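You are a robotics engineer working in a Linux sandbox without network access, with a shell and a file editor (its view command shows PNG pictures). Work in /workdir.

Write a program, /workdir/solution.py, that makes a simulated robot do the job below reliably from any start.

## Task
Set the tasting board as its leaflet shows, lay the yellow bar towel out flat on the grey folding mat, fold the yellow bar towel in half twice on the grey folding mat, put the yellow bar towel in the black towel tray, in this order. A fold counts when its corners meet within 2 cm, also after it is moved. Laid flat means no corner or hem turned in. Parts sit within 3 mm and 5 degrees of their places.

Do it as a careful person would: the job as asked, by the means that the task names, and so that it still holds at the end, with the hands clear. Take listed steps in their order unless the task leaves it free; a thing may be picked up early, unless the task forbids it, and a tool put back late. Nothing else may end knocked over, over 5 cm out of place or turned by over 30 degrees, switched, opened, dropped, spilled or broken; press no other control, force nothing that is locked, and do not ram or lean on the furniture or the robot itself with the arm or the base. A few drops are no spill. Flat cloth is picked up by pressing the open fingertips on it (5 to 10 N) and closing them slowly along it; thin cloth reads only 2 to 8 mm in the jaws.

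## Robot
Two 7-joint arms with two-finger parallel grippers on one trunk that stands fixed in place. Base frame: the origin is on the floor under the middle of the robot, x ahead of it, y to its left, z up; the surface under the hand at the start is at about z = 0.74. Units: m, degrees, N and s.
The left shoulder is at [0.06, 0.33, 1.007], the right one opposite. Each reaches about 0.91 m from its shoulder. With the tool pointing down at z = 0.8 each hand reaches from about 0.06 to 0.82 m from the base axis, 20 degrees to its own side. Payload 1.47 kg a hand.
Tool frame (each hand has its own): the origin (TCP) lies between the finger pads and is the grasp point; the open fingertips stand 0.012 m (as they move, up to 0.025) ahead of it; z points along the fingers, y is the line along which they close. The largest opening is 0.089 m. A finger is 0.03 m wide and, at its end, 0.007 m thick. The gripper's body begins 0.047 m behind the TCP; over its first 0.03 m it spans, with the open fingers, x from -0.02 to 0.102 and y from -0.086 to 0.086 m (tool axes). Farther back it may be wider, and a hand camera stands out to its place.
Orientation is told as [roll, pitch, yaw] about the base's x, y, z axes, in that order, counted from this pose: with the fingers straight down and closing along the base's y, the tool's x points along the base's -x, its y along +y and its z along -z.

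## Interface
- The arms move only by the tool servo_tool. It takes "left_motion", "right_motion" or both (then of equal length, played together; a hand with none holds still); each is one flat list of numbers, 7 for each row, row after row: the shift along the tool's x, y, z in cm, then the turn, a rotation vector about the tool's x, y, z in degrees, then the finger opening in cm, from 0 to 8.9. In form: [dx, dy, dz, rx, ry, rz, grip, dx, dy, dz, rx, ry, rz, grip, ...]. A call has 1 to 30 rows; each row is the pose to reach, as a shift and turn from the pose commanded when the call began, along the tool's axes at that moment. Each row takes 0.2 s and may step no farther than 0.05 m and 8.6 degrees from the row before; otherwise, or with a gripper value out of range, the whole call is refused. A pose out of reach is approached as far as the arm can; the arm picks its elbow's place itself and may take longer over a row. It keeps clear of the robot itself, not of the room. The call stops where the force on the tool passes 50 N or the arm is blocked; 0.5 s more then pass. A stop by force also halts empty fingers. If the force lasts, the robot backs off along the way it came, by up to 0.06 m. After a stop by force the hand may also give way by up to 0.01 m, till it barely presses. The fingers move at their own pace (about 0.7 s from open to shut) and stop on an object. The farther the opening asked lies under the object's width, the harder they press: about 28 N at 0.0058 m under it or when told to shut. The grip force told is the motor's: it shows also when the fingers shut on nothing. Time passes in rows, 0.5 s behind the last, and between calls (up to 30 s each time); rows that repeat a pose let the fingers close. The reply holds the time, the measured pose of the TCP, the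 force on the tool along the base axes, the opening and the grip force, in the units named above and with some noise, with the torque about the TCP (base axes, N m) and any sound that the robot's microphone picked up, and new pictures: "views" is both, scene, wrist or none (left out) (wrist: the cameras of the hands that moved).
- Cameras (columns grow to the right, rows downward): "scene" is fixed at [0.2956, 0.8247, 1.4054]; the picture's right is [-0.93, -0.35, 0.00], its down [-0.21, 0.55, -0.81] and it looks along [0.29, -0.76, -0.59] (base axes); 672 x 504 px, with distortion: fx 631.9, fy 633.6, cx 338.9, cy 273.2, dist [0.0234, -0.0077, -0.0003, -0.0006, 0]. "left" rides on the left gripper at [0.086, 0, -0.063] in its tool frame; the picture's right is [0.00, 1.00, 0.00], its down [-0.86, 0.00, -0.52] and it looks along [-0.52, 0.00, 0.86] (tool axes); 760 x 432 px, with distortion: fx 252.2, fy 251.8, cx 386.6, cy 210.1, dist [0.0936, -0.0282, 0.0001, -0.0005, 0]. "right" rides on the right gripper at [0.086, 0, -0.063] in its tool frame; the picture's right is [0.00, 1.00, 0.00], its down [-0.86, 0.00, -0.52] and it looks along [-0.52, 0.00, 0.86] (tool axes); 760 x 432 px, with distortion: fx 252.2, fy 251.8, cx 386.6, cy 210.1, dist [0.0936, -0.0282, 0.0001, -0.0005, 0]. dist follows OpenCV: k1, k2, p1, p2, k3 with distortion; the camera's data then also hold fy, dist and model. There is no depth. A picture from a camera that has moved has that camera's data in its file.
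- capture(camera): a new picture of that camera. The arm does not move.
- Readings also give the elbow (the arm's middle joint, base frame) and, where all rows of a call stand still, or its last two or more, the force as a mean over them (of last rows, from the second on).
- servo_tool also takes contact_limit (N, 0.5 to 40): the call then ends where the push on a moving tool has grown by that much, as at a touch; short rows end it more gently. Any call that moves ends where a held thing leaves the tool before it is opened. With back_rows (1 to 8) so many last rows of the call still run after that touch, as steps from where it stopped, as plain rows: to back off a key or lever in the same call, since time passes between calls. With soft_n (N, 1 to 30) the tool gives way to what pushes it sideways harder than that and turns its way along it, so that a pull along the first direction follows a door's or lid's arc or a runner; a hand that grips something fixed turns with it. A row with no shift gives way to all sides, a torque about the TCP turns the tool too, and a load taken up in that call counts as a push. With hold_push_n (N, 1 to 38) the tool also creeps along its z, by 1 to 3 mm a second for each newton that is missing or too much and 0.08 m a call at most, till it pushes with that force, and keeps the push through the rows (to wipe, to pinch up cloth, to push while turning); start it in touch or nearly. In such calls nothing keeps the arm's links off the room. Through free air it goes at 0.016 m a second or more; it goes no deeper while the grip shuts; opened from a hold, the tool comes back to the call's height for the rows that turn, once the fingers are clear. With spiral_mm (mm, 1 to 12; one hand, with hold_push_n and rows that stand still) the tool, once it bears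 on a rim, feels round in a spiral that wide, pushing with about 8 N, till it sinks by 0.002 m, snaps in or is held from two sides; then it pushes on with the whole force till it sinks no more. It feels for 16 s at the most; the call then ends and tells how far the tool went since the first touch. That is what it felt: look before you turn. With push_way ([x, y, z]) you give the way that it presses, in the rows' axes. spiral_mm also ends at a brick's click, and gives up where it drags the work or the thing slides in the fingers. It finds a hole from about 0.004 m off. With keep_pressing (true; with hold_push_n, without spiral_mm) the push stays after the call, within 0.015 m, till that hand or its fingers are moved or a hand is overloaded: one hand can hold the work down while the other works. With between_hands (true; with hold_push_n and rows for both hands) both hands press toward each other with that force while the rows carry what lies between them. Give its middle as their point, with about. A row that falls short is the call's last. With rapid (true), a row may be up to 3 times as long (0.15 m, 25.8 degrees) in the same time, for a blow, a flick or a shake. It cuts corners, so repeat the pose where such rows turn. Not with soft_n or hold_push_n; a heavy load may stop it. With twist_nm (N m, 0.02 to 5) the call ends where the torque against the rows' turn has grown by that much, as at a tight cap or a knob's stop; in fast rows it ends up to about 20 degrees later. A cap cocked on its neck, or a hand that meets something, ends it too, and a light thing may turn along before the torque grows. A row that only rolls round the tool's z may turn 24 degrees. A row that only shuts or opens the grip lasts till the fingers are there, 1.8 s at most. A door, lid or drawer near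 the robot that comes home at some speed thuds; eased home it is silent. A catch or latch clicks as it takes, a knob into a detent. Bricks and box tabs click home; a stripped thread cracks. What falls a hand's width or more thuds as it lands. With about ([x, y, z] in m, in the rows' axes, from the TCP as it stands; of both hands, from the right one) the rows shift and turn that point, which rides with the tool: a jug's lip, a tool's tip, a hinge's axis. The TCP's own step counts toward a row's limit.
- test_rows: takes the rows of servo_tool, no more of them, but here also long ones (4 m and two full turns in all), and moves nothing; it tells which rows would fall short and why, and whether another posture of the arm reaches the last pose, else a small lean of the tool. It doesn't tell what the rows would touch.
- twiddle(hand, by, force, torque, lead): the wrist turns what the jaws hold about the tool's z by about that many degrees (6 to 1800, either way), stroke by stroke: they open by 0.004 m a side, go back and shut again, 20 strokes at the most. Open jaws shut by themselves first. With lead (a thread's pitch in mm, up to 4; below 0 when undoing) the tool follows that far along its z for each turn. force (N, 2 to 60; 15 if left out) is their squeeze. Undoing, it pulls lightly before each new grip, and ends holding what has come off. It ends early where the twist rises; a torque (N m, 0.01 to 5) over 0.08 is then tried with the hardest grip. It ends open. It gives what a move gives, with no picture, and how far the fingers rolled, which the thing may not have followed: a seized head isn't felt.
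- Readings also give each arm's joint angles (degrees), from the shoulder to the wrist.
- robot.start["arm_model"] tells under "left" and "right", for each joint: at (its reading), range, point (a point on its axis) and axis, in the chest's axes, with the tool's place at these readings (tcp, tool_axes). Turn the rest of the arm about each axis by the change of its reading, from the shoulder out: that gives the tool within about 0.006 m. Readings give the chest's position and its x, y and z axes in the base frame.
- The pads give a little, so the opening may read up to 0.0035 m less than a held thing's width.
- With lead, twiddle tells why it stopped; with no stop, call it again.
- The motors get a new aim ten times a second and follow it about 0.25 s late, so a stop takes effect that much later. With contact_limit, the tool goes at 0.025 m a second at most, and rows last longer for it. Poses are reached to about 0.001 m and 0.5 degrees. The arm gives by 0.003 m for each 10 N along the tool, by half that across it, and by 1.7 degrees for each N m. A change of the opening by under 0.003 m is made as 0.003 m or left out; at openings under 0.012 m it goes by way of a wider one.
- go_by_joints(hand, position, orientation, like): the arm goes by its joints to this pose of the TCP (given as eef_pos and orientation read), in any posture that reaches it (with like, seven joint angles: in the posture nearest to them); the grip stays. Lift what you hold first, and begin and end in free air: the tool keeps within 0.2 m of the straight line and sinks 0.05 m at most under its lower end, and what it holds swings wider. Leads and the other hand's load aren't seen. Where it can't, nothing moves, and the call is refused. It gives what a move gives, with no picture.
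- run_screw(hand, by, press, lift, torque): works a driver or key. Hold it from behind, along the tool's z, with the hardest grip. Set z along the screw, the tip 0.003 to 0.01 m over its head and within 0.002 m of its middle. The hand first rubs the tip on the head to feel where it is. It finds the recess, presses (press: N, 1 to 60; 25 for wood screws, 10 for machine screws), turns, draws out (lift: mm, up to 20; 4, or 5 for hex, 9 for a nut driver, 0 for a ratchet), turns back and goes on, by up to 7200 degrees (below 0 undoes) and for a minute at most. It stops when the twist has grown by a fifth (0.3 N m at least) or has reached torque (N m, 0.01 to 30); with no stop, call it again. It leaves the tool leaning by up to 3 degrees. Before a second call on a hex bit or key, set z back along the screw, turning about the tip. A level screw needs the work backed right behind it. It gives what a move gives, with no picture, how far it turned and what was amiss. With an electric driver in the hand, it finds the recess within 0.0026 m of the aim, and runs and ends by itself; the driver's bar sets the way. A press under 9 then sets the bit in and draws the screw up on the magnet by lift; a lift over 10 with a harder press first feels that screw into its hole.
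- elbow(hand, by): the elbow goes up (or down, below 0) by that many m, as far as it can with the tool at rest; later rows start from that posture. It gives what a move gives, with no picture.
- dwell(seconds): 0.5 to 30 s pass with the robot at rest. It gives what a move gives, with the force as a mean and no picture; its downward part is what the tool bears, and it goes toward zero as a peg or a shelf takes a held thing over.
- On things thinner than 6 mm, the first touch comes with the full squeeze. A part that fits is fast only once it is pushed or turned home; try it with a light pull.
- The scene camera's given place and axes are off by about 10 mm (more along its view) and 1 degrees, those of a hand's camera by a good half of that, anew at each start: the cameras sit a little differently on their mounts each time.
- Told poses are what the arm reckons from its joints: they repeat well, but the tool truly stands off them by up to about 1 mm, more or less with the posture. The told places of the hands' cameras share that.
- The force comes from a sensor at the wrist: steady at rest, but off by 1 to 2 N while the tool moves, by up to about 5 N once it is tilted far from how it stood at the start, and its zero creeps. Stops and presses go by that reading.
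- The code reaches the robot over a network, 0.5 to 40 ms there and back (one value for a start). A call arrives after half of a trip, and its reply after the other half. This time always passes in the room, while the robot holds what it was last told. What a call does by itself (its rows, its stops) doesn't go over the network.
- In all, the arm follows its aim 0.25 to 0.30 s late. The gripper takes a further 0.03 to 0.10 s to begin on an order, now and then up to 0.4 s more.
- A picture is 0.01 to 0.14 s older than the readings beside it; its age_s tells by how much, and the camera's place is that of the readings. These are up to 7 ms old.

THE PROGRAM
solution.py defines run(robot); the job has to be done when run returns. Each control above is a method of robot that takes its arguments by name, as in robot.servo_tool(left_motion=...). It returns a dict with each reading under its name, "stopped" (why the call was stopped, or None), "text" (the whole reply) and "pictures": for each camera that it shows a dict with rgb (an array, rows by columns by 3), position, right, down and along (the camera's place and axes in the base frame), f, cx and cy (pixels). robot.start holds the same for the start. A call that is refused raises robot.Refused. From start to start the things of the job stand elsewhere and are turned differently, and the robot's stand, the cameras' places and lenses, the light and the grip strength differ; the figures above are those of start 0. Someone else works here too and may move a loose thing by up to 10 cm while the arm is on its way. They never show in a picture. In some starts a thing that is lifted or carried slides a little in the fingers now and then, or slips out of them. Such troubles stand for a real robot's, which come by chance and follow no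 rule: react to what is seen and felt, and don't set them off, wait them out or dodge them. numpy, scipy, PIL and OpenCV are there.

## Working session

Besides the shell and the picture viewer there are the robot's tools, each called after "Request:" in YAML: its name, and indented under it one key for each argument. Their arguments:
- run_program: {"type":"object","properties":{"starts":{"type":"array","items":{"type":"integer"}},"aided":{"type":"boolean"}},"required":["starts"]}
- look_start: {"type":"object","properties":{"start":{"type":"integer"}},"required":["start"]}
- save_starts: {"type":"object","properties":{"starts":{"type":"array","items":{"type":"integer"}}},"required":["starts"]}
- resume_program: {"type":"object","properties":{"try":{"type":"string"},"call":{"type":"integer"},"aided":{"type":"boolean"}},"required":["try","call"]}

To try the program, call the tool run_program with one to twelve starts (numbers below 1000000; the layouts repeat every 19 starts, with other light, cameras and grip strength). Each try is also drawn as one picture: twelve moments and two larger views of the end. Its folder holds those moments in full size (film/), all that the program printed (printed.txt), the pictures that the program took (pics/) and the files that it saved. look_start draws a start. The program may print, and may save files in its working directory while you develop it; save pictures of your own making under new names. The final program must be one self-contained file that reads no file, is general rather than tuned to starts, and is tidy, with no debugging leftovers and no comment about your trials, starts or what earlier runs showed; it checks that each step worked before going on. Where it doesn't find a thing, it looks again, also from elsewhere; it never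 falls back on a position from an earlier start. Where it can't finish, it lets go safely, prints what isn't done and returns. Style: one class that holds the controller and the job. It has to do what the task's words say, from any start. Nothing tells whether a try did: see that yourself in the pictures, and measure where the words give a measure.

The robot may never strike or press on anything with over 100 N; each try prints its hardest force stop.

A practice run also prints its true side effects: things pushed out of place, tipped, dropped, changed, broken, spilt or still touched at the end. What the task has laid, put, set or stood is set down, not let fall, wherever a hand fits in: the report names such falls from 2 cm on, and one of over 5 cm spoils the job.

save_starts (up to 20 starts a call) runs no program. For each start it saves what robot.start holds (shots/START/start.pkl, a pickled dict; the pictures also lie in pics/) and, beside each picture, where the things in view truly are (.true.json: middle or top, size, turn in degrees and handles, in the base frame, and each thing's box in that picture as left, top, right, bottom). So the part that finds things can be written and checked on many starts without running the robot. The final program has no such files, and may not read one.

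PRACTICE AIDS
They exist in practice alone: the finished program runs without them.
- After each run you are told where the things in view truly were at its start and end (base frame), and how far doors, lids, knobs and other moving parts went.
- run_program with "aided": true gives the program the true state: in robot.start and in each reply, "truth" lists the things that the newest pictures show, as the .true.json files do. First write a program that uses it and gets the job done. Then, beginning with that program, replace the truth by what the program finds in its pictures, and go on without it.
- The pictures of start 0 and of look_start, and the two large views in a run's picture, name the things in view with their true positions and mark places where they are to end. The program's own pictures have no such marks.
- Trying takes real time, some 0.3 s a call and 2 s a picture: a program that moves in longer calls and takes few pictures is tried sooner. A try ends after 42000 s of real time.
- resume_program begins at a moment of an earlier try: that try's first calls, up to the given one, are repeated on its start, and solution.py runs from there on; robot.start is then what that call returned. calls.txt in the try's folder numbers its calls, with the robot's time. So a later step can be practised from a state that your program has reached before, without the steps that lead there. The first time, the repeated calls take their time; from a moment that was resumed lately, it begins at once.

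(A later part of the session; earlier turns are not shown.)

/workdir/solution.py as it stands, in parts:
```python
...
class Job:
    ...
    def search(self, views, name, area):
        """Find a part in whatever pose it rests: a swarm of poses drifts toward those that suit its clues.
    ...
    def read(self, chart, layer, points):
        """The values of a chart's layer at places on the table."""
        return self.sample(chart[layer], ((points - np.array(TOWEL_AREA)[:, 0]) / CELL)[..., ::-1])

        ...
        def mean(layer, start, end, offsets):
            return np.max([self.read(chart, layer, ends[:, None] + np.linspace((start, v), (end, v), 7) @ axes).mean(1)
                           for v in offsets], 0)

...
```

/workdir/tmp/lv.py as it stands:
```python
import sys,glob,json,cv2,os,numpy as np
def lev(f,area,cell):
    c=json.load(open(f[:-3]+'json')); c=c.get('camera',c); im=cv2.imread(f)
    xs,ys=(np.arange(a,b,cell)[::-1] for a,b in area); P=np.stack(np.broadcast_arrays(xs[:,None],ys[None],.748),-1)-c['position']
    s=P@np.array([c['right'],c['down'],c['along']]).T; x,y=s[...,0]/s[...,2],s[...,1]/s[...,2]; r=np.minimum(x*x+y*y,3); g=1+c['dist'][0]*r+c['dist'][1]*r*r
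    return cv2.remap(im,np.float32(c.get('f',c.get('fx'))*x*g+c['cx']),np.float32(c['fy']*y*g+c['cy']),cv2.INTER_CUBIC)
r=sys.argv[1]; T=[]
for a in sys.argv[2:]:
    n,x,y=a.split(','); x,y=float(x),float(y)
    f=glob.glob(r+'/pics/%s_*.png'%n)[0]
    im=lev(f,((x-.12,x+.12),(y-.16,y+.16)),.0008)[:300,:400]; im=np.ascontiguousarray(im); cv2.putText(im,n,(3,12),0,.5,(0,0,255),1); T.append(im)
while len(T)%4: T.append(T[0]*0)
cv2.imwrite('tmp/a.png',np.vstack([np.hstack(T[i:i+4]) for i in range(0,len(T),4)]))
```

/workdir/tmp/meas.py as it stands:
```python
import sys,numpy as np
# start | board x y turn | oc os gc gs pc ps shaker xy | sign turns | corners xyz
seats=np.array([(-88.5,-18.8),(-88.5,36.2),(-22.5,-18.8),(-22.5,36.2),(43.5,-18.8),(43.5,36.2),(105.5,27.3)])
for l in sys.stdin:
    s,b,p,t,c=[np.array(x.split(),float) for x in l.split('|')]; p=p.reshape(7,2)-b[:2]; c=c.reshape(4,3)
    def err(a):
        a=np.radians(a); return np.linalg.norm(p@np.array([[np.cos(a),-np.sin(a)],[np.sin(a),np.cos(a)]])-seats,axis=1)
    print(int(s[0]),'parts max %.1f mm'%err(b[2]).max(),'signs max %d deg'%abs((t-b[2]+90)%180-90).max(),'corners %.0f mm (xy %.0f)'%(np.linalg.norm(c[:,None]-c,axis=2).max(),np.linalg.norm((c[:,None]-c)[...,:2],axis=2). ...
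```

Request:
run_program:
  starts: [572,575,576,577,578,579,580,582,585,589,593,600]

```text
start 572: the program ran to its end; ended at 714 s after 368 calls; force stops 0; side effects: none; picture: runs/198_start572/film.png
truly, at the start (base frame, m): tasting board middle [0.488, 0.146, 0.752], turned -96.0 degrees; orange tasting cup middle [0.368, 0.069, 0.766], turned -131.0 degrees; orange name sign middle [0.263, 0.222, 0.78], turned -123.0 degrees; green tasting cup middle [0.342, 0.333, 0.766], turned 78.0 degrees; green name sign middle [0.269, 0.316, 0.78], turned -75.0 degrees; purple tasting cup middle [0.342, 0.199, 0.766], turned -59.0 degrees; purple name sign middle [0.36, 0.393, 0.78], turned 179.0 degrees; cocoa shaker middle [0.28, 0.079, 0.769], turned 144.0 degrees; yellow bar towel middle [0.654, -0.14, 0.744], its own corners [[0.624, 0.05, 0.741], [0.678, -0.093, 0.743], [0.664, -0.226, 0.744], [0.616, -0.016, 0.742]], 44% lying open; grey folding mat top [0.42, -0.2, 0.74], turned 90.0 degrees; black towel tray inside top [0.67, 0.255, 0.744], turned 90.0 degrees; black towel tray middle [0.67, 0.255, 0.752], turned -90.0 degrees
truly, at the end (base frame, m): tasting board middle [0.488, 0.146, 0.752], turned -96.0 degrees; orange tasting cup middle [0.48, 0.236, 0.778], turned 172.0 degrees; orange name sign middle [0.534, 0.23, 0.789], turned 84.0 degrees; green tasting cup middle [0.473, 0.171, 0.778], turned -18.0 degrees; green name sign middle [0.527, 0.164, 0.789], turned -96.0 degrees; purple tasting cup middle [0.466, 0.105, 0.778], turned -135.0 degrees; purple name sign middle [0.52, 0.099, 0.789], turned 84.0 degrees; cocoa shaker middle [0.505, 0.038, 0.781], turned 98.0 degrees; yellow bar towel middle [0.668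, 0.265, 0.749], its own corners [[0.738, 0.358, 0.752], [0.739, 0.359, 0.751], [0.738, 0.358, 0.746], [0.736, 0.354, 0.745]], 27% lying open; grey folding mat top [0.42, -0.2, 0.74], turned 90.0 degrees; black towel tray inside top [0.67, 0.255, 0.744], turned 90.0 degrees; orange t-shirt middle [0.41, -0.605, 0.749], its own corners (two of the hem, then the upper outer ends) [[0.438, -0.589, 0.748], [0.516, -0.511, 0.755], [0.49, -0.829, 0.741], [0.511, -0.538, 0.748]], the middle of its top edge [0.534, -0.574, 0.742], 46% lying open

start 575: the program ran to its end; ended at 743 s after 382 calls; force stops 0; side effects: none; picture: runs/198_start575/film.png
truly, at the start (base frame, m): tasting board middle [0.421, 0.146, 0.752], turned -84.0 degrees; orange tasting cup middle [0.258, 0.206, 0.766], turned 91.0 degrees; orange name sign middle [0.282, 0.427, 0.78], turned -8.0 degrees; green tasting cup middle [0.234, 0.364, 0.766], turned -144.0 degrees; green name sign middle [0.314, 0.289, 0.78], turned 112.0 degrees; purple tasting cup middle [0.261, 0.136, 0.766], turned 3.0 degrees; purple name sign middle [0.318, 0.133, 0.78], turned -104.0 degrees; cocoa shaker middle [0.342, 0.428, 0.769], turned -96.0 degrees; yellow bar towel middle [0.634, -0.071, 0.744], its own corners [[0.592, 0.116, 0.741], [0.657, -0.024, 0.743], [0.652, -0.153, 0.743], [0.588, 0.05, 0.742]], 44% lying open; grey folding mat top [0.37, -0.15, 0.74], turned 90.0 degrees; black towel tray inside top [0.62, 0.305, 0.744], turned 90.0 degrees; black towel tray middle [0.62, 0.305, 0.752], turned -90.0 degrees
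truly, at the end (base frame, m): tasting board middle [0.41, 0.18, 0.752], turned -81.0 degrees; orange tasting cup middle [0.379, 0.264, 0.778], turned 71.0 degrees; orange name sign middle [0.434, 0.272, 0.789], turned -81.0 degrees; green tasting cup middle [0.389, 0.199, 0.778], turned 125.0 degrees; green name sign middle [0.444, 0.207, 0.789], turned 99.0 degrees; purple tasting cup middle [0.399, 0.133, 0.778], turned -38.0 degrees; purple name sign middle [0.453, 0.142, 0.789], turned -81.0 degrees; cocoa shaker middle [0.453, 0.079, 0.781], turned 163.0 degrees; yellow bar towel middle [0.62, 0.319, 0.749], its own corners [[0.684, 0.418, 0.75], [0.686, 0.417, 0.747], [0.686, 0.414, 0.746], [0.686, 0.412, 0.745]], 27% lying open; grey folding mat top [0.37, -0.15, 0.74], turned 90.0 degrees; black towel tray inside top [0.62, 0.305, 0.744], turned 90.0 degrees; orange t-shirt middle [0.36, -0.555, 0.749], its own corners (two of the hem, then the upper outer ends) [[0.388, -0.539, 0.748], [0.466, -0.461, 0.755], [0.44, -0.779, 0.741], [0.461, -0.488, 0.748]], the middle of its top edge [0.484, -0.524, 0.742], 46% lying open

start 576: the program ran to its end; ended at 704 s after 366 calls; force stops 0; side effects: none; picture: runs/198_start576/film.png
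truly, at the start (base frame, m): tasting board middle [0.515, 0.138, 0.752], turned -86.0 degrees; orange tasting cup middle [0.405, 0.16, 0.766], turned 90.0 degrees; orange name sign middle [0.317, 0.201, 0.78], turned 88.0 degrees; green tasting cup middle [0.399, 0.271, 0.766], turned 36.0 degrees; green name sign middle [0.315, 0.119, 0.78], turned -28.0 degrees; purple tasting cup middle [0.337, 0.366, 0.766], turned 32.0 degrees; purple name sign middle [0.382, 0.072, 0.78], turned 135.0 degrees; cocoa shaker middle [0.328, 0.055, 0.769], turned 174.0 degrees; yellow bar towel middle [0.711, -0.095, 0.744], its own corners [[0.67, 0.093, 0.741], [0.736, -0.049, 0.743], [0.727, -0.177, 0.743], [0.666, 0.026, 0.742]], 44% lying open; grey folding mat top [0.47, -0.2, 0.74], turned 90.0 degrees; black towel tray inside top [0.72, 0.255, 0.744], turned 90.0 degrees; black towel tray middle [0.72, 0.255, 0.752], turned -90.0 degrees
truly, at the end (base frame, m): tasting board middle [0.515, 0.138, 0.752], turned -86.0 degrees; orange tasting cup middle [0.491, 0.225, 0.778], turned 34.0 degrees; orange name sign middle [0.545, 0.229, 0.789], turned 94.0 degrees; green tasting cup middle [0.495, 0.159, 0.778], turned -40.0 degrees; green name sign middle [0.55, 0.164, 0.789], turned -86.0 degrees; purple tasting cup middle [0.501, 0.094, 0.778], turned -63.0 degrees; purple name sign middle [0.555, 0.098, 0.789], turned 94.0 degrees; cocoa shaker middle [0.551, 0.035, 0.781], turned 138.0 degrees; yellow bar towel middle [0.722, 0.26, 0.751], its own corners [[0.774, 0.365, 0.748], [0.771, 0.364, 0.745], [0.775, 0.362, 0.745], [0.762, 0.358, 0.745]], 26% lying open; grey folding mat top [0.47, -0.2, 0.74], turned 90.0 degrees; black towel tray inside top [0.72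, 0.255, 0.744], turned 90.0 degrees; orange t-shirt middle [0.46, -0.605, 0.749], its own corners (two of the hem, then the upper outer ends) [[0.488, -0.589, 0.748], [0.566, -0.511, 0.755], [0.54, -0.829, 0.741], [0.561, -0.538, 0.748]], the middle of its top edge [0.584, -0.574, 0.742], 46% lying open

start 577: the program ran to its end; ended at 684 s after 362 calls; force stops 0; side effects: none; picture: runs/198_start577/film.png
truly, at the start (base frame, m): tasting board middle [0.421, 0.279, 0.752], turned -91.0 degrees; orange tasting cup middle [0.309, 0.239, 0.766], turned 108.0 degrees; orange name sign middle [0.333, 0.335, 0.78], turned -93.0 degrees; green tasting cup middle [0.313, 0.411, 0.766], turned 69.0 degrees; green name sign middle [0.232, 0.25, 0.78], turned 50.0 degrees; purple tasting cup middle [0.257, 0.324, 0.766], turned 100.0 degrees; purple name sign middle [0.232, 0.141, 0.78], turned 171.0 degrees; cocoa shaker middle [0.306, 0.131, 0.769], turned -51.0 degrees; yellow bar towel middle [0.601, -0.068, 0.744], its own corners [[0.566, 0.121, 0.741], [0.628, -0.02, 0.743], [0.617, -0.151, 0.744], [0.56, 0.054, 0.742]], 44% lying open; grey folding mat top [0.37, -0.15, 0.74], turned 90.0 degrees; black towel tray inside top [0.62, 0.305, 0.744], turned 90.0 degrees; black towel tray middle [0.62, 0.305, 0.752], turned -90.0 degrees
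truly, at the end (base frame, m): tasting board middle [0.421, 0.279, 0.752], turned -91.0 degrees; orange tasting cup middle [0.404, 0.368, 0.778], turned -143.0 degrees; orange name sign middle [0.459, 0.367, 0.789], turned -91.0 degrees; green tasting cup middle [0.403, 0.302, 0.778], turned -42.0 degrees; green name sign middle [0.458, 0.301, 0.789], turned -91.0 degrees; purple tasting cup middle [0.402, 0.236, 0.778], turned 10.0 degrees; purple name sign middle [0.457, 0.235, 0.789], turned 90.0 degrees; cocoa shaker middle [0.447, 0.174, 0.781], turned -102.0 degrees; yellow bar towel middle [0.62, 0.315, 0.749], its own corners [[0.672, 0.421, 0.756], [0.675, 0.412, 0.754], [0.677, 0.418, 0.747], [0.681, 0.413, 0.745]], 26% lying open; grey folding mat top [0.37, -0.15, 0.74], turned 90.0 degrees; black towel tray inside top [0.62, 0.305, 0.744], turned 90.0 degrees; orange t-shirt middle [0.36, -0.555, 0.749], its own corners (two of the hem, then the upper outer ends) [[0.388, -0.54, 0.748], [0.466, -0.461, 0.755], [0.44, -0.78, 0.741], [0.461, -0.488, 0.748]], the middle of its top edge [0.484, -0.525, 0.742], 46% lying open

start 578: the program ran to its end; ended at 743 s after 386 calls; force stops 0; side effects: none; picture: runs/198_start578/film.png
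truly, at the start (base frame, m): tasting board middle [0.465, 0.11, 0.752], turned 91.0 degrees; orange tasting cup middle [0.345, 0.154, 0.766], turned 91.0 degrees; orange name sign middle [0.254, 0.303, 0.78], turned 66.0 degrees; green tasting cup middle [0.35, 0.36, 0.766], turned 62.0 degrees; green name sign middle [0.287, 0.183, 0.78], turned -108.0 degrees; purple tasting cup middle [0.352, 0.242, 0.766], turned 69.0 degrees; purple name sign middle [0.3, 0.071, 0.78], turned -131.0 degrees; cocoa shaker middle [0.363, 0.087, 0.769], turned 92.0 degrees; yellow bar towel middle [0.706, -0.099, 0.744], its own corners [[0.659, 0.087, 0.741], [0.73, -0.049, 0.743], [0.726, -0.18, 0.743], [0.657, 0.02, 0.742]], 44% lying open; grey folding mat top [0.42, -0.2, 0.74], turned 90.0 degrees; black towel tray inside top [0.67, 0.255, 0.744], turned 90.0 degrees; black towel tray middle [0.67, 0.255, 0.752], turned -90.0 degrees
truly, at the end (base frame, m): tasting board middle [0.468, 0.15, 0.752], turned 87.0 degrees; orange tasting cup middle [0.482, 0.061, 0.778], turned 35.0 degrees; orange name sign middle [0.428, 0.064, 0.789], turned -93.0 degrees; green tasting cup middle [0.485, 0.126, 0.778], turned -42.0 degrees; green name sign middle [0.43, 0.13, 0.789], turned -93.0 degrees; purple tasting cup middle [0.489, 0.192, 0.778], turned -8.0 degrees; purple name sign middle [0.434, 0.195, 0.789], turned -93.0 degrees; cocoa shaker middle [0.445, 0.257, 0.781], turned 22.0 degrees; yellow bar towel middle [0.668, 0.265, 0.749], its own corners [[0.737, 0.362, 0.752], [0.736, 0.36, 0.751], [0.736, 0.358, 0.747], [0.736, 0.354, 0.745]], 27% lying open; grey folding mat top [0.42, -0.2, 0.74], turned 90.0 degrees; black towel tray inside top [0.67, 0.255, 0.744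], turned 90.0 degrees; orange t-shirt middle [0.41, -0.605, 0.749], its own corners (two of the hem, then the upper outer ends) [[0.438, -0.589, 0.748], [0.516, -0.511, 0.755], [0.49, -0.829, 0.741], [0.511, -0.538, 0.748]], the middle of its top edge [0.534, -0.574, 0.742], 46% lying open; short post middle [0.525, 0.725, 0.779], turned 90.0 degrees

start 579: the program ran to its end; ended at 730 s after 386 calls; force stops 0; side effects: none; picture: runs/198_start579/film.png
truly, at the start (base frame, m): tasting board middle [0.518, 0.248, 0.752], turned -92.0 degrees; orange tasting cup middle [0.353, 0.201, 0.766], turned -138.0 degrees; orange name sign middle [0.346, 0.299, 0.78], turned -169.0 degrees; green tasting cup middle [0.313, 0.466, 0.766], turned -25.0 degrees; green name sign middle [0.413, 0.378, 0.78], turned 6.0 degrees; purple tasting cup middle [0.333, 0.362, 0.766], turned 90.0 degrees; purple name sign middle [0.432, 0.468, 0.78], turned -89.0 degrees; cocoa shaker middle [0.423, 0.198, 0.769], turned 157.0 degrees; yellow bar towel middle [0.701, -0.027, 0.744], its own corners [[0.671, 0.163, 0.741], [0.722, 0.019, 0.743], [0.711, -0.111, 0.744], [0.661, 0.096, 0.742]], 44% lying open; grey folding mat top [0.47, -0.1, 0.74], turned 90.0 degrees; black towel tray inside top [0.72, 0.355, 0.744], turned 90.0 degrees; black towel tray middle [0.72, 0.355, 0.752], turned -90.0 degrees
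truly, at the end (base frame, m): tasting board middle [0.518, 0.248, 0.752], turned -92.0 degrees; orange tasting cup middle [0.502, 0.337, 0.778], turned -34.0 degrees; orange name sign middle [0.557, 0.335, 0.789], turned -92.0 degrees; green tasting cup middle [0.5, 0.271, 0.778], turned -135.0 degrees; green name sign middle [0.555, 0.269, 0.789], turned -92.0 degrees; purple tasting cup middle [0.498, 0.205, 0.778], turned -12.0 degrees; purple name sign middle [0.553, 0.204, 0.789], turned -92.0 degrees; cocoa shaker middle [0.542, 0.142, 0.781], turned 85.0 degrees; yellow bar towel middle [0.719, 0.367, 0.749], its own corners [[0.778, 0.469, 0.748], [0.781, 0.464, 0.749], [0.781, 0.467, 0.747], [0.781, 0.464, 0.745]], 26% lying open; grey folding mat top [0.47, -0.1, 0.74], turned 90.0 degrees; black towel tray inside top [0.72, 0.355, 0.744], turned 90.0 degrees; orange t-shirt middle [0.46, -0.505, 0.749], its own corners (two of the hem, then the upper outer ends) [[0.488, -0.49, 0.748], [0.566, -0.411, 0.755], [0.54, -0.73, 0.741], [0.561, -0.438, 0.748]], the middle of its top edge [0.584, -0.475, 0.742], 46% lying open

start 580: the program ran to its end; ended at 757 s after 394 calls; force stops 0; side effects: none; picture: runs/198_start580/film.png
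truly, at the start (base frame, m): tasting board middle [0.486, 0.293, 0.752], turned -89.0 degrees; orange tasting cup middle [0.341, 0.262, 0.766], turned 4.0 degrees; orange name sign middle [0.287, 0.498, 0.78], turned -151.0 degrees; green tasting cup middle [0.387, 0.455, 0.766], turned 87.0 degrees; green name sign middle [0.279, 0.342, 0.78], turned -30.0 degrees; purple tasting cup middle [0.381, 0.348, 0.766], turned 175.0 degrees; purple name sign middle [0.312, 0.405, 0.78], turned -96.0 degrees; cocoa shaker middle [0.356, 0.18, 0.769], turned -150.0 degrees; yellow bar towel middle [0.679, -0.006, 0.745], its own corners [[0.632, 0.179, 0.741], [0.7, 0.043, 0.743], [0.699, -0.086, 0.743], [0.629, 0.113, 0.742]], 43% lying open; grey folding mat top [0.42, -0.1, 0.74], turned 90.0 degrees; black towel tray inside top [0.67, 0.355, 0.744], turned 90.0 degrees; black towel tray middle [0.67, 0.355, 0.752], turned -90.0 degrees; valve rod middle [0.6, 0.8, 0.781], turned -90.0 degrees; short post middle [0.525, 0.825, 0.779], turned 90.0 degrees
truly, at the end (base frame, m): tasting board middle [0.486, 0.293, 0.752], turned -89.0 degrees; orange tasting cup middle [0.466, 0.381, 0.778], turned 93.0 degrees; orange name sign middle [0.521, 0.383, 0.789], turned -89.0 degrees; green tasting cup middle [0.468, 0.316, 0.778], turned -18.0 degrees; green name sign middle [0.522, 0.317, 0.789], turned -89.0 degrees; purple tasting cup middle [0.469, 0.25, 0.778], turned 87.0 degrees; purple name sign middle [0.524, 0.251, 0.789], turned 91.0 degrees; cocoa shaker middle [0.516, 0.188, 0.781], turned 150.0 degrees; yellow bar towel middle [0.67, 0.368, 0.749], its own corners [[0.737, 0.466, 0.75], [0.74, 0.464, 0.747], [0.736, 0.463, 0.746], [0.737, 0.458, 0.745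]], 27% lying open; grey folding mat top [0.42, -0.1, 0.74], turned 90.0 degrees; black towel tray inside top [0.67, 0.355, 0.744], turned 90.0 degrees; orange t-shirt middle [0.41, -0.505, 0.749], its own corners (two of the hem, then the upper outer ends) [[0.438, -0.49, 0.748], [0.516, -0.411, 0.755], [0.49, -0.73, 0.741], [0.511, -0.438, 0.748]], the middle of its top edge [0.534, -0.475, 0.742], 46% lying open

start 582: the program ran to its end; ended at 787 s after 411 calls; force stops 0; side effects: none; picture: runs/198_start582/film.png
truly, at the start (base frame, m): tasting board middle [0.417, 0.298, 0.752], turned -92.0 degrees; orange tasting cup middle [0.38, 0.106, 0.766], turned 64.0 degrees; orange name sign middle [0.211, 0.338, 0.78], turned 77.0 degrees; green tasting cup middle [0.287, 0.378, 0.766], turned 44.0 degrees; green name sign middle [0.229, 0.112, 0.78], turned 90.0 degrees; purple tasting cup middle [0.227, 0.197, 0.766], turned 23.0 degrees; purple name sign middle [0.309, 0.3, 0.78], turned -16.0 degrees; cocoa shaker middle [0.291, 0.116, 0.769], turned -162.0 degrees; yellow bar towel middle [0.608, -0.061, 0.744], its own corners [[0.593, 0.13, 0.741], [0.637, -0.019, 0.743], [0.611, -0.149, 0.744], [0.579, 0.064, 0.742]], 44% lying open; grey folding mat top [0.37, -0.15, 0.74], turned 90.0 degrees; black towel tray inside top [0.62, 0.305, 0.744], turned 90.0 degrees; black towel tray middle [0.62, 0.305, 0.752], turned -90.0 degrees
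truly, at the end (base frame, m): tasting board middle [0.417, 0.298, 0.752], turned -92.0 degrees; orange tasting cup middle [0.402, 0.387, 0.778], turned -168.0 degrees; orange name sign middle [0.456, 0.385, 0.789], turned 88.0 degrees; green tasting cup middle [0.399, 0.321, 0.778], turned 122.0 degrees; green name sign middle [0.454, 0.319, 0.789], turned -92.0 degrees; purple tasting cup middle [0.397, 0.255, 0.778], turned -29.0 degrees; purple name sign middle [0.452, 0.253, 0.789], turned -92.0 degrees; cocoa shaker middle [0.441, 0.192, 0.781], turned 151.0 degrees; yellow bar towel middle [0.621, 0.318, 0.749], its own corners [[0.685, 0.418, 0.752], [0.688, 0.416, 0.746], [0.687, 0.414, 0.745], [0.689, 0.41, 0.745]], 27% lying open; grey folding mat top [0.37, -0.15, 0.74], turned 90.0 degrees; black towel tray inside top [0.62, 0.305, 0.744], turned 90.0 degrees; orange t-shirt middle [0.36, -0.555, 0.749], its own corners (two of the hem, then the upper outer ends) [[0.388, -0.539, 0.748], [0.466, -0.461, 0.755], [0.44, -0.779, 0.741], [0.461, -0.488, 0.748]], the middle of its top edge [0.484, -0.524, 0.742], 46% lying open

start 585: the program ran to its end; ended at 802 s after 413 calls; force stops 0; side effects: none; picture: runs/198_start585/film.png
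truly, at the start (base frame, m): tasting board middle [0.427, 0.113, 0.752], turned 83.0 degrees; orange tasting cup middle [0.428, 0.308, 0.766], turned -7.0 degrees; orange name sign middle [0.235, 0.349, 0.78], turned -15.0 degrees; green tasting cup middle [0.411, 0.382, 0.766], turned -86.0 degrees; green name sign middle [0.223, 0.194, 0.78], turned -130.0 degrees; purple tasting cup middle [0.265, 0.286, 0.766], turned 77.0 degrees; purple name sign middle [0.267, 0.117, 0.78], turned 54.0 degrees; cocoa shaker middle [0.35, 0.406, 0.769], turned -18.0 degrees; yellow bar towel middle [0.656, -0.05, 0.744], its own corners [[0.609, 0.137, 0.741], [0.68, 0.0, 0.743], [0.676, -0.131, 0.743], [0.607, 0.07, 0.742]], 44% lying open; grey folding mat top [0.37, -0.15, 0.74], turned 90.0 degrees; black towel tray inside top [0.62, 0.305, 0.744], turned 90.0 degrees; black towel tray middle [0.62, 0.305, 0.752], turned -90.0 degrees
truly, at the end (base frame, m): tasting board middle [0.441, 0.159, 0.752], turned 79.0 degrees; orange tasting cup middle [0.442, 0.068, 0.778], turned -68.0 degrees; orange name sign middle [0.388, 0.079, 0.789], turned -101.0 degrees; green tasting cup middle [0.454, 0.133, 0.778], turned 162.0 degrees; green name sign middle [0.4, 0.144, 0.789], turned 79.0 degrees; purple tasting cup middle [0.467, 0.198, 0.778], turned -14.0 degrees; purple name sign middle [0.413, 0.208, 0.789], turned 79.0 degrees; cocoa shaker middle [0.434, 0.267, 0.781], turned -129.0 degrees; yellow bar towel middle [0.621, 0.317, 0.749], its own corners [[0.685, 0.418, 0.754], [0.686, 0.412, 0.753], [0.69, 0.411, 0.748], [0.689, 0.408, 0.746]], 28% lying open; grey folding mat top [0.37, -0.15, 0.74], turned 90.0 degrees; black towel tray inside top [0.62,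 0.305, 0.744], turned 90.0 degrees; orange t-shirt middle [0.36, -0.555, 0.749], its own corners (two of the hem, then the upper outer ends) [[0.388, -0.54, 0.748], [0.465, -0.461, 0.755], [0.44, -0.78, 0.741], [0.461, -0.488, 0.748]], the middle of its top edge [0.484, -0.524, 0.742], 46% lying open

start 589: the program ran to its end; ended at 725 s after 373 calls; force stops 0; side effects: none; picture: runs/198_start589/film.png
truly, at the start (base frame, m): tasting board middle [0.52, 0.165, 0.752], turned -94.0 degrees; orange tasting cup middle [0.397, 0.114, 0.766], turned 87.0 degrees; orange name sign middle [0.336, 0.132, 0.78], turned -95.0 degrees; green tasting cup middle [0.402, 0.278, 0.766], turned 32.0 degrees; green name sign middle [0.297, 0.345, 0.78], turned 101.0 degrees; purple tasting cup middle [0.405, 0.195, 0.766], turned 90.0 degrees; purple name sign middle [0.54, 0.342, 0.78], turned 102.0 degrees; cocoa shaker middle [0.329, 0.018, 0.769], turned 163.0 degrees; yellow bar towel middle [0.714, -0.174, 0.745], its own corners [[0.669, 0.013, 0.741], [0.736, -0.127, 0.743], [0.731, -0.258, 0.744], [0.666, -0.054, 0.742]], 44% lying open; grey folding mat top [0.47, -0.25, 0.74], turned 90.0 degrees; black towel tray inside top [0.72, 0.205, 0.744], turned 90.0 degrees; black towel tray middle [0.72, 0.205, 0.752], turned -90.0 degrees
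truly, at the end (base frame, m): tasting board middle [0.52, 0.165, 0.752], turned -94.0 degrees; orange tasting cup middle [0.509, 0.254, 0.778], turned 43.0 degrees; orange name sign middle [0.563, 0.25, 0.789], turned -94.0 degrees; green tasting cup middle [0.503, 0.188, 0.778], turned -22.0 degrees; green name sign middle [0.558, 0.184, 0.789], turned 86.0 degrees; purple tasting cup middle [0.498, 0.122, 0.778], turned 16.0 degrees; purple name sign middle [0.553, 0.118, 0.789], turned 86.0 degrees; cocoa shaker middle [0.539, 0.057, 0.781], turned 119.0 degrees; yellow bar towel middle [0.718, 0.213, 0.748], its own corners [[0.779, 0.32, 0.745], [0.782, 0.32, 0.746], [0.781, 0.301, 0.751], [0.784, 0.294, 0.759]], 27% lying open; grey folding mat top [0.47, -0.25, 0.74], turned 90.0 degrees; black towel tray inside top [0.72, 0.205, 0.744], turned 90.0 degrees; orange t-shirt middle [0.46, -0.655, 0.749], its own corners (two of the hem, then the upper outer ends) [[0.488, -0.639, 0.748], [0.566, -0.561, 0.755], [0.54, -0.879, 0.741], [0.561, -0.588, 0.748]], the middle of its top edge [0.584, -0.624, 0.742], 46% lying open

start 593: the program ran to its end; ended at 733 s after 371 calls; force stops 0; side effects: none; picture: runs/198_start593/film.png
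truly, at the start (base frame, m): tasting board middle [0.545, 0.254, 0.752], turned -91.0 degrees; orange tasting cup middle [0.428, 0.137, 0.766], turned 104.0 degrees; orange name sign middle [0.337, 0.277, 0.78], turned -70.0 degrees; green tasting cup middle [0.415, 0.376, 0.766], turned -69.0 degrees; green name sign middle [0.43, 0.064, 0.78], turned -18.0 degrees; purple tasting cup middle [0.448, 0.215, 0.766], turned 86.0 degrees; purple name sign middle [0.389, 0.293, 0.78], turned 67.0 degrees; cocoa shaker middle [0.351, 0.099, 0.769], turned -8.0 degrees; yellow bar towel middle [0.739, -0.107, 0.744], its own corners [[0.697, 0.081, 0.741], [0.761, -0.061, 0.743], [0.754, -0.193, 0.744], [0.694, 0.014, 0.742]], 44% lying open; grey folding mat top [0.47, -0.2, 0.74], turned 90.0 degrees; black towel tray inside top [0.72, 0.255, 0.744], turned 90.0 degrees; black towel tray middle [0.72, 0.255, 0.752], turned -90.0 degrees
truly, at the end (base frame, m): tasting board middle [0.545, 0.254, 0.752], turned -91.0 degrees; orange tasting cup middle [0.528, 0.342, 0.778], turned -106.0 degrees; orange name sign middle [0.583, 0.342, 0.789], turned 89.0 degrees; green tasting cup middle [0.526, 0.276, 0.778], turned -168.0 degrees; green name sign middle [0.581, 0.276, 0.789], turned -91.0 degrees; purple tasting cup middle [0.526, 0.211, 0.778], turned 15.0 degrees; purple name sign middle [0.581, 0.209, 0.789], turned -91.0 degrees; cocoa shaker middle [0.571, 0.147, 0.781], turned -58.0 degrees; yellow bar towel middle [0.718, 0.267, 0.75], its own corners [[0.779, 0.368, 0.753], [0.782, 0.359, 0.753], [0.781, 0.368, 0.748], [0.782, 0.361, 0.745]], 27% lying open; grey folding mat top [0.47, -0.2, 0.74], turned 90.0 degrees; black towel tray inside top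 [0.72, 0.255, 0.744], turned 90.0 degrees; orange t-shirt middle [0.46, -0.605, 0.749], its own corners (two of the hem, then the upper outer ends) [[0.488, -0.589, 0.748], [0.566, -0.511, 0.755], [0.54, -0.829, 0.741], [0.561, -0.538, 0.748]], the middle of its top edge [0.584, -0.574, 0.742], 46% lying open

start 600: the program ran to its end; ended at 685 s after 359 calls; force stops 0; side effects: none; picture: runs/198_start600/film.png
truly, at the start (base frame, m): tasting board middle [0.471, 0.188, 0.752], turned 88.0 degrees; orange tasting cup middle [0.364, 0.15, 0.766], turned 101.0 degrees; orange name sign middle [0.449, 0.388, 0.78], turned -35.0 degrees; green tasting cup middle [0.309, 0.344, 0.766], turned -4.0 degrees; green name sign middle [0.372, 0.064, 0.78], turned 63.0 degrees; purple tasting cup middle [0.343, 0.27, 0.766], turned 88.0 degrees; purple name sign middle [0.296, 0.179, 0.78], turned 118.0 degrees; cocoa shaker middle [0.313, 0.058, 0.769], turned -15.0 degrees; yellow bar towel middle [0.706, -0.1, 0.744], its own corners [[0.659, 0.087, 0.741], [0.73, -0.05, 0.743], [0.726, -0.181, 0.743], [0.657, 0.02, 0.742]], 44% lying open; grey folding mat top [0.42, -0.2, 0.74], turned 90.0 degrees; black towel tray inside top [0.67, 0.255, 0.744], turned 90.0 degrees; black towel tray middle [0.67, 0.255, 0.752], turned -90.0 degrees
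truly, at the end (base frame, m): tasting board middle [0.471, 0.188, 0.752], turned 88.0 degrees; orange tasting cup middle [0.486, 0.099, 0.778], turned 38.0 degrees; orange name sign middle [0.431, 0.101, 0.789], turned -93.0 degrees; green tasting cup middle [0.489, 0.164, 0.778], turned -77.0 degrees; green name sign middle [0.434, 0.167, 0.789], turned 88.0 degrees; purple tasting cup middle [0.492, 0.231, 0.778], turned 6.0 degrees; purple name sign middle [0.437, 0.233, 0.789], turned 88.0 degrees; cocoa shaker middle [0.448, 0.294, 0.781], turned -57.0 degrees; yellow bar towel middle [0.671, 0.265, 0.749], its own corners [[0.735, 0.363, 0.754], [0.734, 0.361, 0.752], [0.735, 0.361, 0.748], [0.737, 0.359, 0.747]], 27% lying open; grey folding mat top [0.42, -0.2, 0.74], turned 90.0 degrees; black towel tray inside top [0.67, 0.255, 0.744], turned 90.0 degrees; orange t-shirt middle [0.41, -0.605, 0.749], its own corners (two of the hem, then the upper outer ends) [[0.438, -0.59, 0.748], [0.516, -0.511, 0.755], [0.49, -0.83, 0.741], [0.511, -0.538, 0.748]], the middle of its top edge [0.534, -0.575, 0.742], 46% lying open; short post middle [0.525, 0.725, 0.779], turned 90.0 degrees
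```

```bash
cd /workdir && python tmp/meas.py <<'E'
572|488 146 -96|480 236 534 230 473 171 527 164 466 105 520 99 505 38|84 -96 84|738 358 752 739 359 751 738 358 746 736 354 745
575|410 180 -81|379 264 434 272 389 199 444 207 399 133 453 142 453 79|-81 99 -81|684 418 750 686 417 747 686 414 746 686 412 745
576|515 138 -86|491 225 545 229 495 159 550 164 501 94 555 98 551 35|94 -86 94|774 365 748 771 364 745 775 362 745 762 358 745
577|421 279 -91|404 368 459 367 403 302 458 301 402 236 457 235 447 174|-91 -91 90|672 421 756 675 412 754 677 418 747 681 413 745
578|468 150 87|482 61 428 64 485 126 430 130 489 192 434 195 445 257|-93 -93 -93|737 362 752 736 360 751 736 358 747 736 354 745
579|518 248 -92|502 337 557 335 500 271 555 269 498 205 553 204 542 142|-92 -92 -92|778 469 748 781 464 749 781 467 747 781 464 745
580|486 293 -89|466 381 521 383 468 316 522 317 469 250 524 251 516 188|-89 -89 91|737 466 750 740 464 747 736 463 746 737 458 745
582|417 298 -92|402 387 456 385 399 321 454 319 397 255 452 253 441 192|88 -92 -92|685 418 752 688 416 746 687 414 745 689 410 745
585|441 159 79|442 68 388 79 454 133 400 144 467 198 413 208 434 267|-101 79 79|685 418 754 686 412 753 690 411 748 689 408 746
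589|520 165 -94|509 254 563 250 503 188 558 184 498 122 553 118 539 57|-94 86 86|779 320 745 782 320 746 781 301 751 784 294 759
593|545 254 -91|528 342 583 342 526 276 581 276 526 211 581 209 571 147|89 -91 -91|779 368 753 782 359 753 781 368 748 782 361 745
600|471 188 88|486 99 431 101 489 164 434 167 492 231 437 233 448 294|-93 88 88|735 363 754 734 361 752 735 361 748 737 359 747
E
cat runs/198*/printed.txt; ls runs/198_start589/pics | grep png | tail -18 | tr '\n' ' '; sed -n 1,48p src/60_towel.py; grep -n "def make_room" -A45 src/60_towel.py
```

```text
572 parts max 1.5 mm signs max 0 deg corners 8 mm (xy 6)
575 parts max 2.3 mm signs max 0 deg corners 8 mm (xy 6)
576 parts max 1.9 mm signs max 0 deg corners 14 mm (xy 14)
577 parts max 1.1 mm signs max 1 deg corners 16 mm (xy 12)
578 parts max 1.3 mm signs max 0 deg corners 11 mm (xy 8)
579 parts max 0.8 mm signs max 0 deg corners 7 mm (xy 6)
580 parts max 1.5 mm signs max 0 deg corners 9 mm (xy 8)
582 parts max 0.7 mm signs max 0 deg corners 11 mm (xy 9)
585 parts max 1.2 mm signs max 0 deg corners 13 mm (xy 11)
589 parts max 1.7 mm signs max 0 deg corners 30 mm (xy 26)
593 parts max 1.2 mm signs max 0 deg corners 11 mm (xy 9)
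600 parts max 0.9 mm signs max 1 deg corners 8 mm (xy 4)
316_right.png 319_left.png 320_right.png 332_right.png 334_left.png 353_left.png 355_left.png 374_right.png 378_left.png 380_left.png 396_left.png 399_left.png 408_left.png 412_left.png 414_left.png 417_left.png 419_left.png 421_left.png 
    # ------------------------------------------------------------------ handling cloth

    def holds(self, hand):
        return self.grip[hand] == 0 and self.width(hand) > 0.0008

    def clear_way(self, hand):
        self.travel({other: REST[other] for other in HANDS if other != hand})

    def hover(self, spots, width, clear=0.93):
        """Bring hands over their (place, yaw), at a height for a close look."""
        if not self.travel({hand: aim(xy, 0.86, yaw) for hand, (xy, yaw) in spots.items()}, clear, width):
            raise RuntimeError('a hand does not reach the towel')

    def touch_down(self, spots, width):
        """Set the fingertips of each hand on the cloth at its (place, yaw)."""
        def fingers(hand, up):
            return aim(spots[hand][0], TABLE + tip_length(width) + up, spots[hand][1])

        self.move({hand: [fingers(hand, 0.06), fingers(hand, 0.025)] for hand in spots}, grip=width)
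        for hand in spots:
            if norm(self.pose(hand)[:2] - spots[hand][0]) > 0.005 or not self.feel(hand, fingers(hand, -0.01), 2):
                raise RuntimeError('a hand does not reach the towel')

    def work_fingers(self, outward, widths, **options):
        """Take the fingers through some openings. Toward a hand's heading, only the finger on that side moves."""
        self.play({hand: [(self.shifted(hand, (0, 0) if way is None else (width - widths[0]) / 2 * unit(way)), width)
                          for width in widths] for hand, way in outward.items()}, **options)

    def gather(self, spots, span, force, outward=None):
        """Press the open fingertips on the cloth and close them slowly along it."""
        self.touch_down(spots, span)
        self.work_fingers(dict.fromkeys(spots, outward), (span, *np.linspace(span, 0.013, int(span / 0.007)), 0, 0, 0),
                          hold_push_n=force)
        self.move({hand: [self.shifted(hand, up=0.008)] for hand in spots}, rest=1)
        self.note('gather', [round(self.width(hand) * 1000, 1) for hand in spots])
        return min(map(self.width, spots))

    def pinch(self, hand, edge, inward, yaw, depth, force):
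        """Pin the cloth with one fingertip, that deep inside an edge, and sweep the edge up to it with the other."""
        span = depth + 0.01
        return self.gather({hand: (edge + (depth - span / 2) * unit(inward), yaw)}, span, force, inward + 180)

    def release(self, outward, span=0.05):
        """Open toward each hand's heading, so that the pinched cloth springs flat, and rise."""
        self.work_fingers(outward, (0, *np.linspace(0.013, span, 4), span, span))
        self.move({hand: [self.shifted(hand, up=0.08)] for hand in outward}, pace=0.02)

90:    def make_room(self):
91-        """Nudge the board to the left if it covers the towel's place on the mat: by under 5 cm, where that will do."""
92-        def fingers(past, z):
93-            end = self.board[:2, 3] - 0.1275 * unit(way)
94-            return aim(end + (past - 0.02) * unit(way), z, way, 20 * unit(way))
95-
96-        for _ in range(3):
97-            lack = self.mat[1, 3] + 0.225 - self.board_end()
98-            if lack < 0.03:
99-                return
100-            way = 90 + wrap(heading(self.board[:2, 0]) - 90, 180)
101-            self.travel({**REST, LEFT: fingers(-0.03, 0.88)}, grip=0.06)
102-            there = self.fit_board([self.look(LEFT)], slide=4)
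103-            if there:
104-                self.go(LEFT, fingers(-0.015, TABLE + 0.0285), pace=0.02)
105-                self.feel(LEFT, fingers(max(min(lack, 0.044), lack - 0.046), TABLE + 0.0285), 15)
106-                self.go(LEFT, fingers(-0.015, 0.79), fingers(-0.015, 0.9))
107-            self.set_board()
108-            if there and self.board_end() > self.mat[1, 3] + 0.17:
109-                return
110-        raise RuntimeError('the board covers the mat')
111-
112-    def has_room(self, hand, xy, spare=0.0):
113-        """Whether the hand can pinch at this place, or could once it is shifted by some spare distance."""
114-        return (0.17 < norm(xy - SHOULDER[hand]) < REACH + spare and xy[0] > self.mat[0, 3] - MAT_TO_EDGE
115-                and clearance(self.tray, TRAY_HALF, xy) > max(0.028 - spare, 0)
116-                and clearance(self.board, (0.14, 0.08), xy) > 0)
117-
118-    def pair_plan(self, pair):
119-        """How to lift the towel by two corners, and what that is worth.
120-
121-        The plan names the hem between them, the hand that goes first, how far it draws the other corner
122-        into reach, the hand that still falls short if any, and each hand's first and last yaw.
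123-        """
124-        line = pair[LEFT]['tip'] - pair[RIGHT]['tip']
125-        swing = wrap(90 - heading(line))
126-        arms = [np.linspace(SHOULDER[hand], pair[hand]['tip'], 20) for hand in HANDS]
127-        worth = pair[LEFT]['score'] * pair[RIGHT]['score'] * (1 - abs(swing) / 900) * (abs(swing) < 125)
128-        worth *= ramp(norm(arms[0][:, None] - arms[1], axis=2).min(), 0.08, 0.14)
129-        for hem, length, gain in (('long', LENGTH, 3), ('short', BREADTH, 1.2)):
130-            if all(corner['score'] > 0.4 and abs(wrap(corner[hem] - heading(-SIDE[hand] * line))) < 20
131-                   for hand, corner in pair.items()):
132-                worth *= gain if abs(norm(line) - length) < 0.06 else 0.5
133-        if norm(line) > LENGTH + 0.03 or all(self.was_laid(corner, 0.07) for corner in pair.values()):
134-            worth *= 0.5
135-        hem = 'long' if norm(line) > 0.3 else 'short'
```

```bash
cd /workdir && python tmp/lv.py runs/198_start589 332,.42,-.15 332,.42,-.42 353,.42,-.2 374,.42,-.25 380,.42,-.25 396,.72,.27 408,.72,.21 && python - <<'E'
import cv2,numpy as np
a=cv2.imread('/workdir/tmp/a.png'); b=cv2.imread('/workdir/runs/198_start589/pics/355_left.png')
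a[300:600,1200:1600]=cv2.resize(b[40:265,230:530],(400,300)); cv2.imwrite('/workdir/tmp/a.png',a)
E
```

```text
(no output)
```

View /workdir/tmp/a.png

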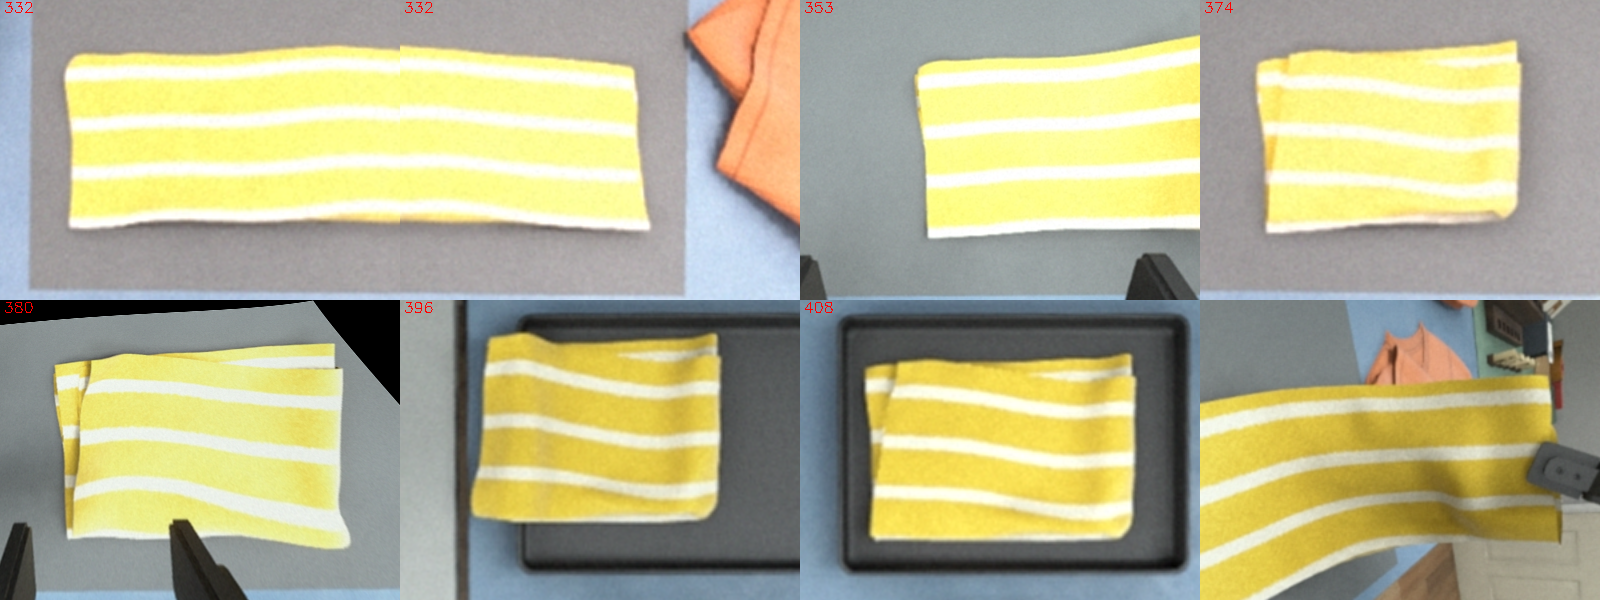

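```bash
cd /workdir && cmp solution.py tmp/final_v4.py; python - <<'E'
import glob,re,numpy as np,json
for d in sorted(glob.glob('runs/1[2-9]*')):
    try: L=open(d+'/log.txt').read().split('\n')
    except OSError: continue
    for k,l in enumerate(L):
        if ' overhang ' in l:
            nxt=[x for x in L[k:] if ' look right [[' in x]
            if not nxt: continue
            c=np.array(json.loads(re.search(r'\[\[.*\]\]',nxt[0]).group()))
            o=np.argsort(-c[:,2]); low=o[-1]; order={3:'0123',0:'3210',2:'1032',1:'2301'}[low]; c=c[[int(x) for x in order]]
            if order!='0123' or int(d[5:8])>=165: print(d[5:],order,l.split('overhang')[1],'top-bottom',(c[:2].mean(0)-c[2:].mean(0)).round().astype(int))
E
```

```text
179_start478 0123  [18.5 33.5] top-bottom [-4  0  8]
179_start480 0123  [ 8.5 20. ] top-bottom [ 6 -2  4]
179_start481 0123  [15.5 27.5] top-bottom [-3 -6  7]
179_start489 0123  [18.  28.5] top-bottom [-2 -5  8]
179_start490 0123  [ 5.5 20. ] top-bottom [ 1 -2  6]
179_start491 0123  [18. 34.] top-bottom [0 2 5]
179_start499 0123  [ 4. 21.] top-bottom [-2  1  6]
179_start500 0123  [19. 35.] top-bottom [ 0 -1 12]
179_start513 0123  [17.  31.5] top-bottom [-6  0  6]
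179_start514 0123  [17. 28.] top-bottom [-6  2 13]
179_start518 0123  [ 6. 18.] top-bottom [0 2 4]
179_start521 0123  [18. 34.] top-bottom [-4  4 15]
183_start532 0123  [ 7.5 25.5] top-bottom [-4 -2 12]
183_start533 0123  [12.5 27. ] top-bottom [-4 -2  7]
183_start534 0123  [ 8. 20.] top-bottom [2 2 4]
183_start535 0123  [ 9.  26.5] top-bottom [-2  0  7]
183_start536 0123  [ 8.  21.5] top-bottom [2 0 3]
183_start537 0123  [ 8. 23.] top-bottom [-3 -2  6]
183_start538 0123  [11.  22.5] top-bottom [3 0 8]
183_start539 0123  [ 9.5 23.5] top-bottom [-3 -4  4]
183_start540 0123  [11. 24.] top-bottom [-4 -6  6]
183_start546 0123  [13.5 27.5] top-bottom [-2  2  3]
183_start547 0123  [ 1.5 19. ] top-bottom [ 0 -7  8]
183_start548 0123  [10.  26.5] top-bottom [-5  0 10]
```

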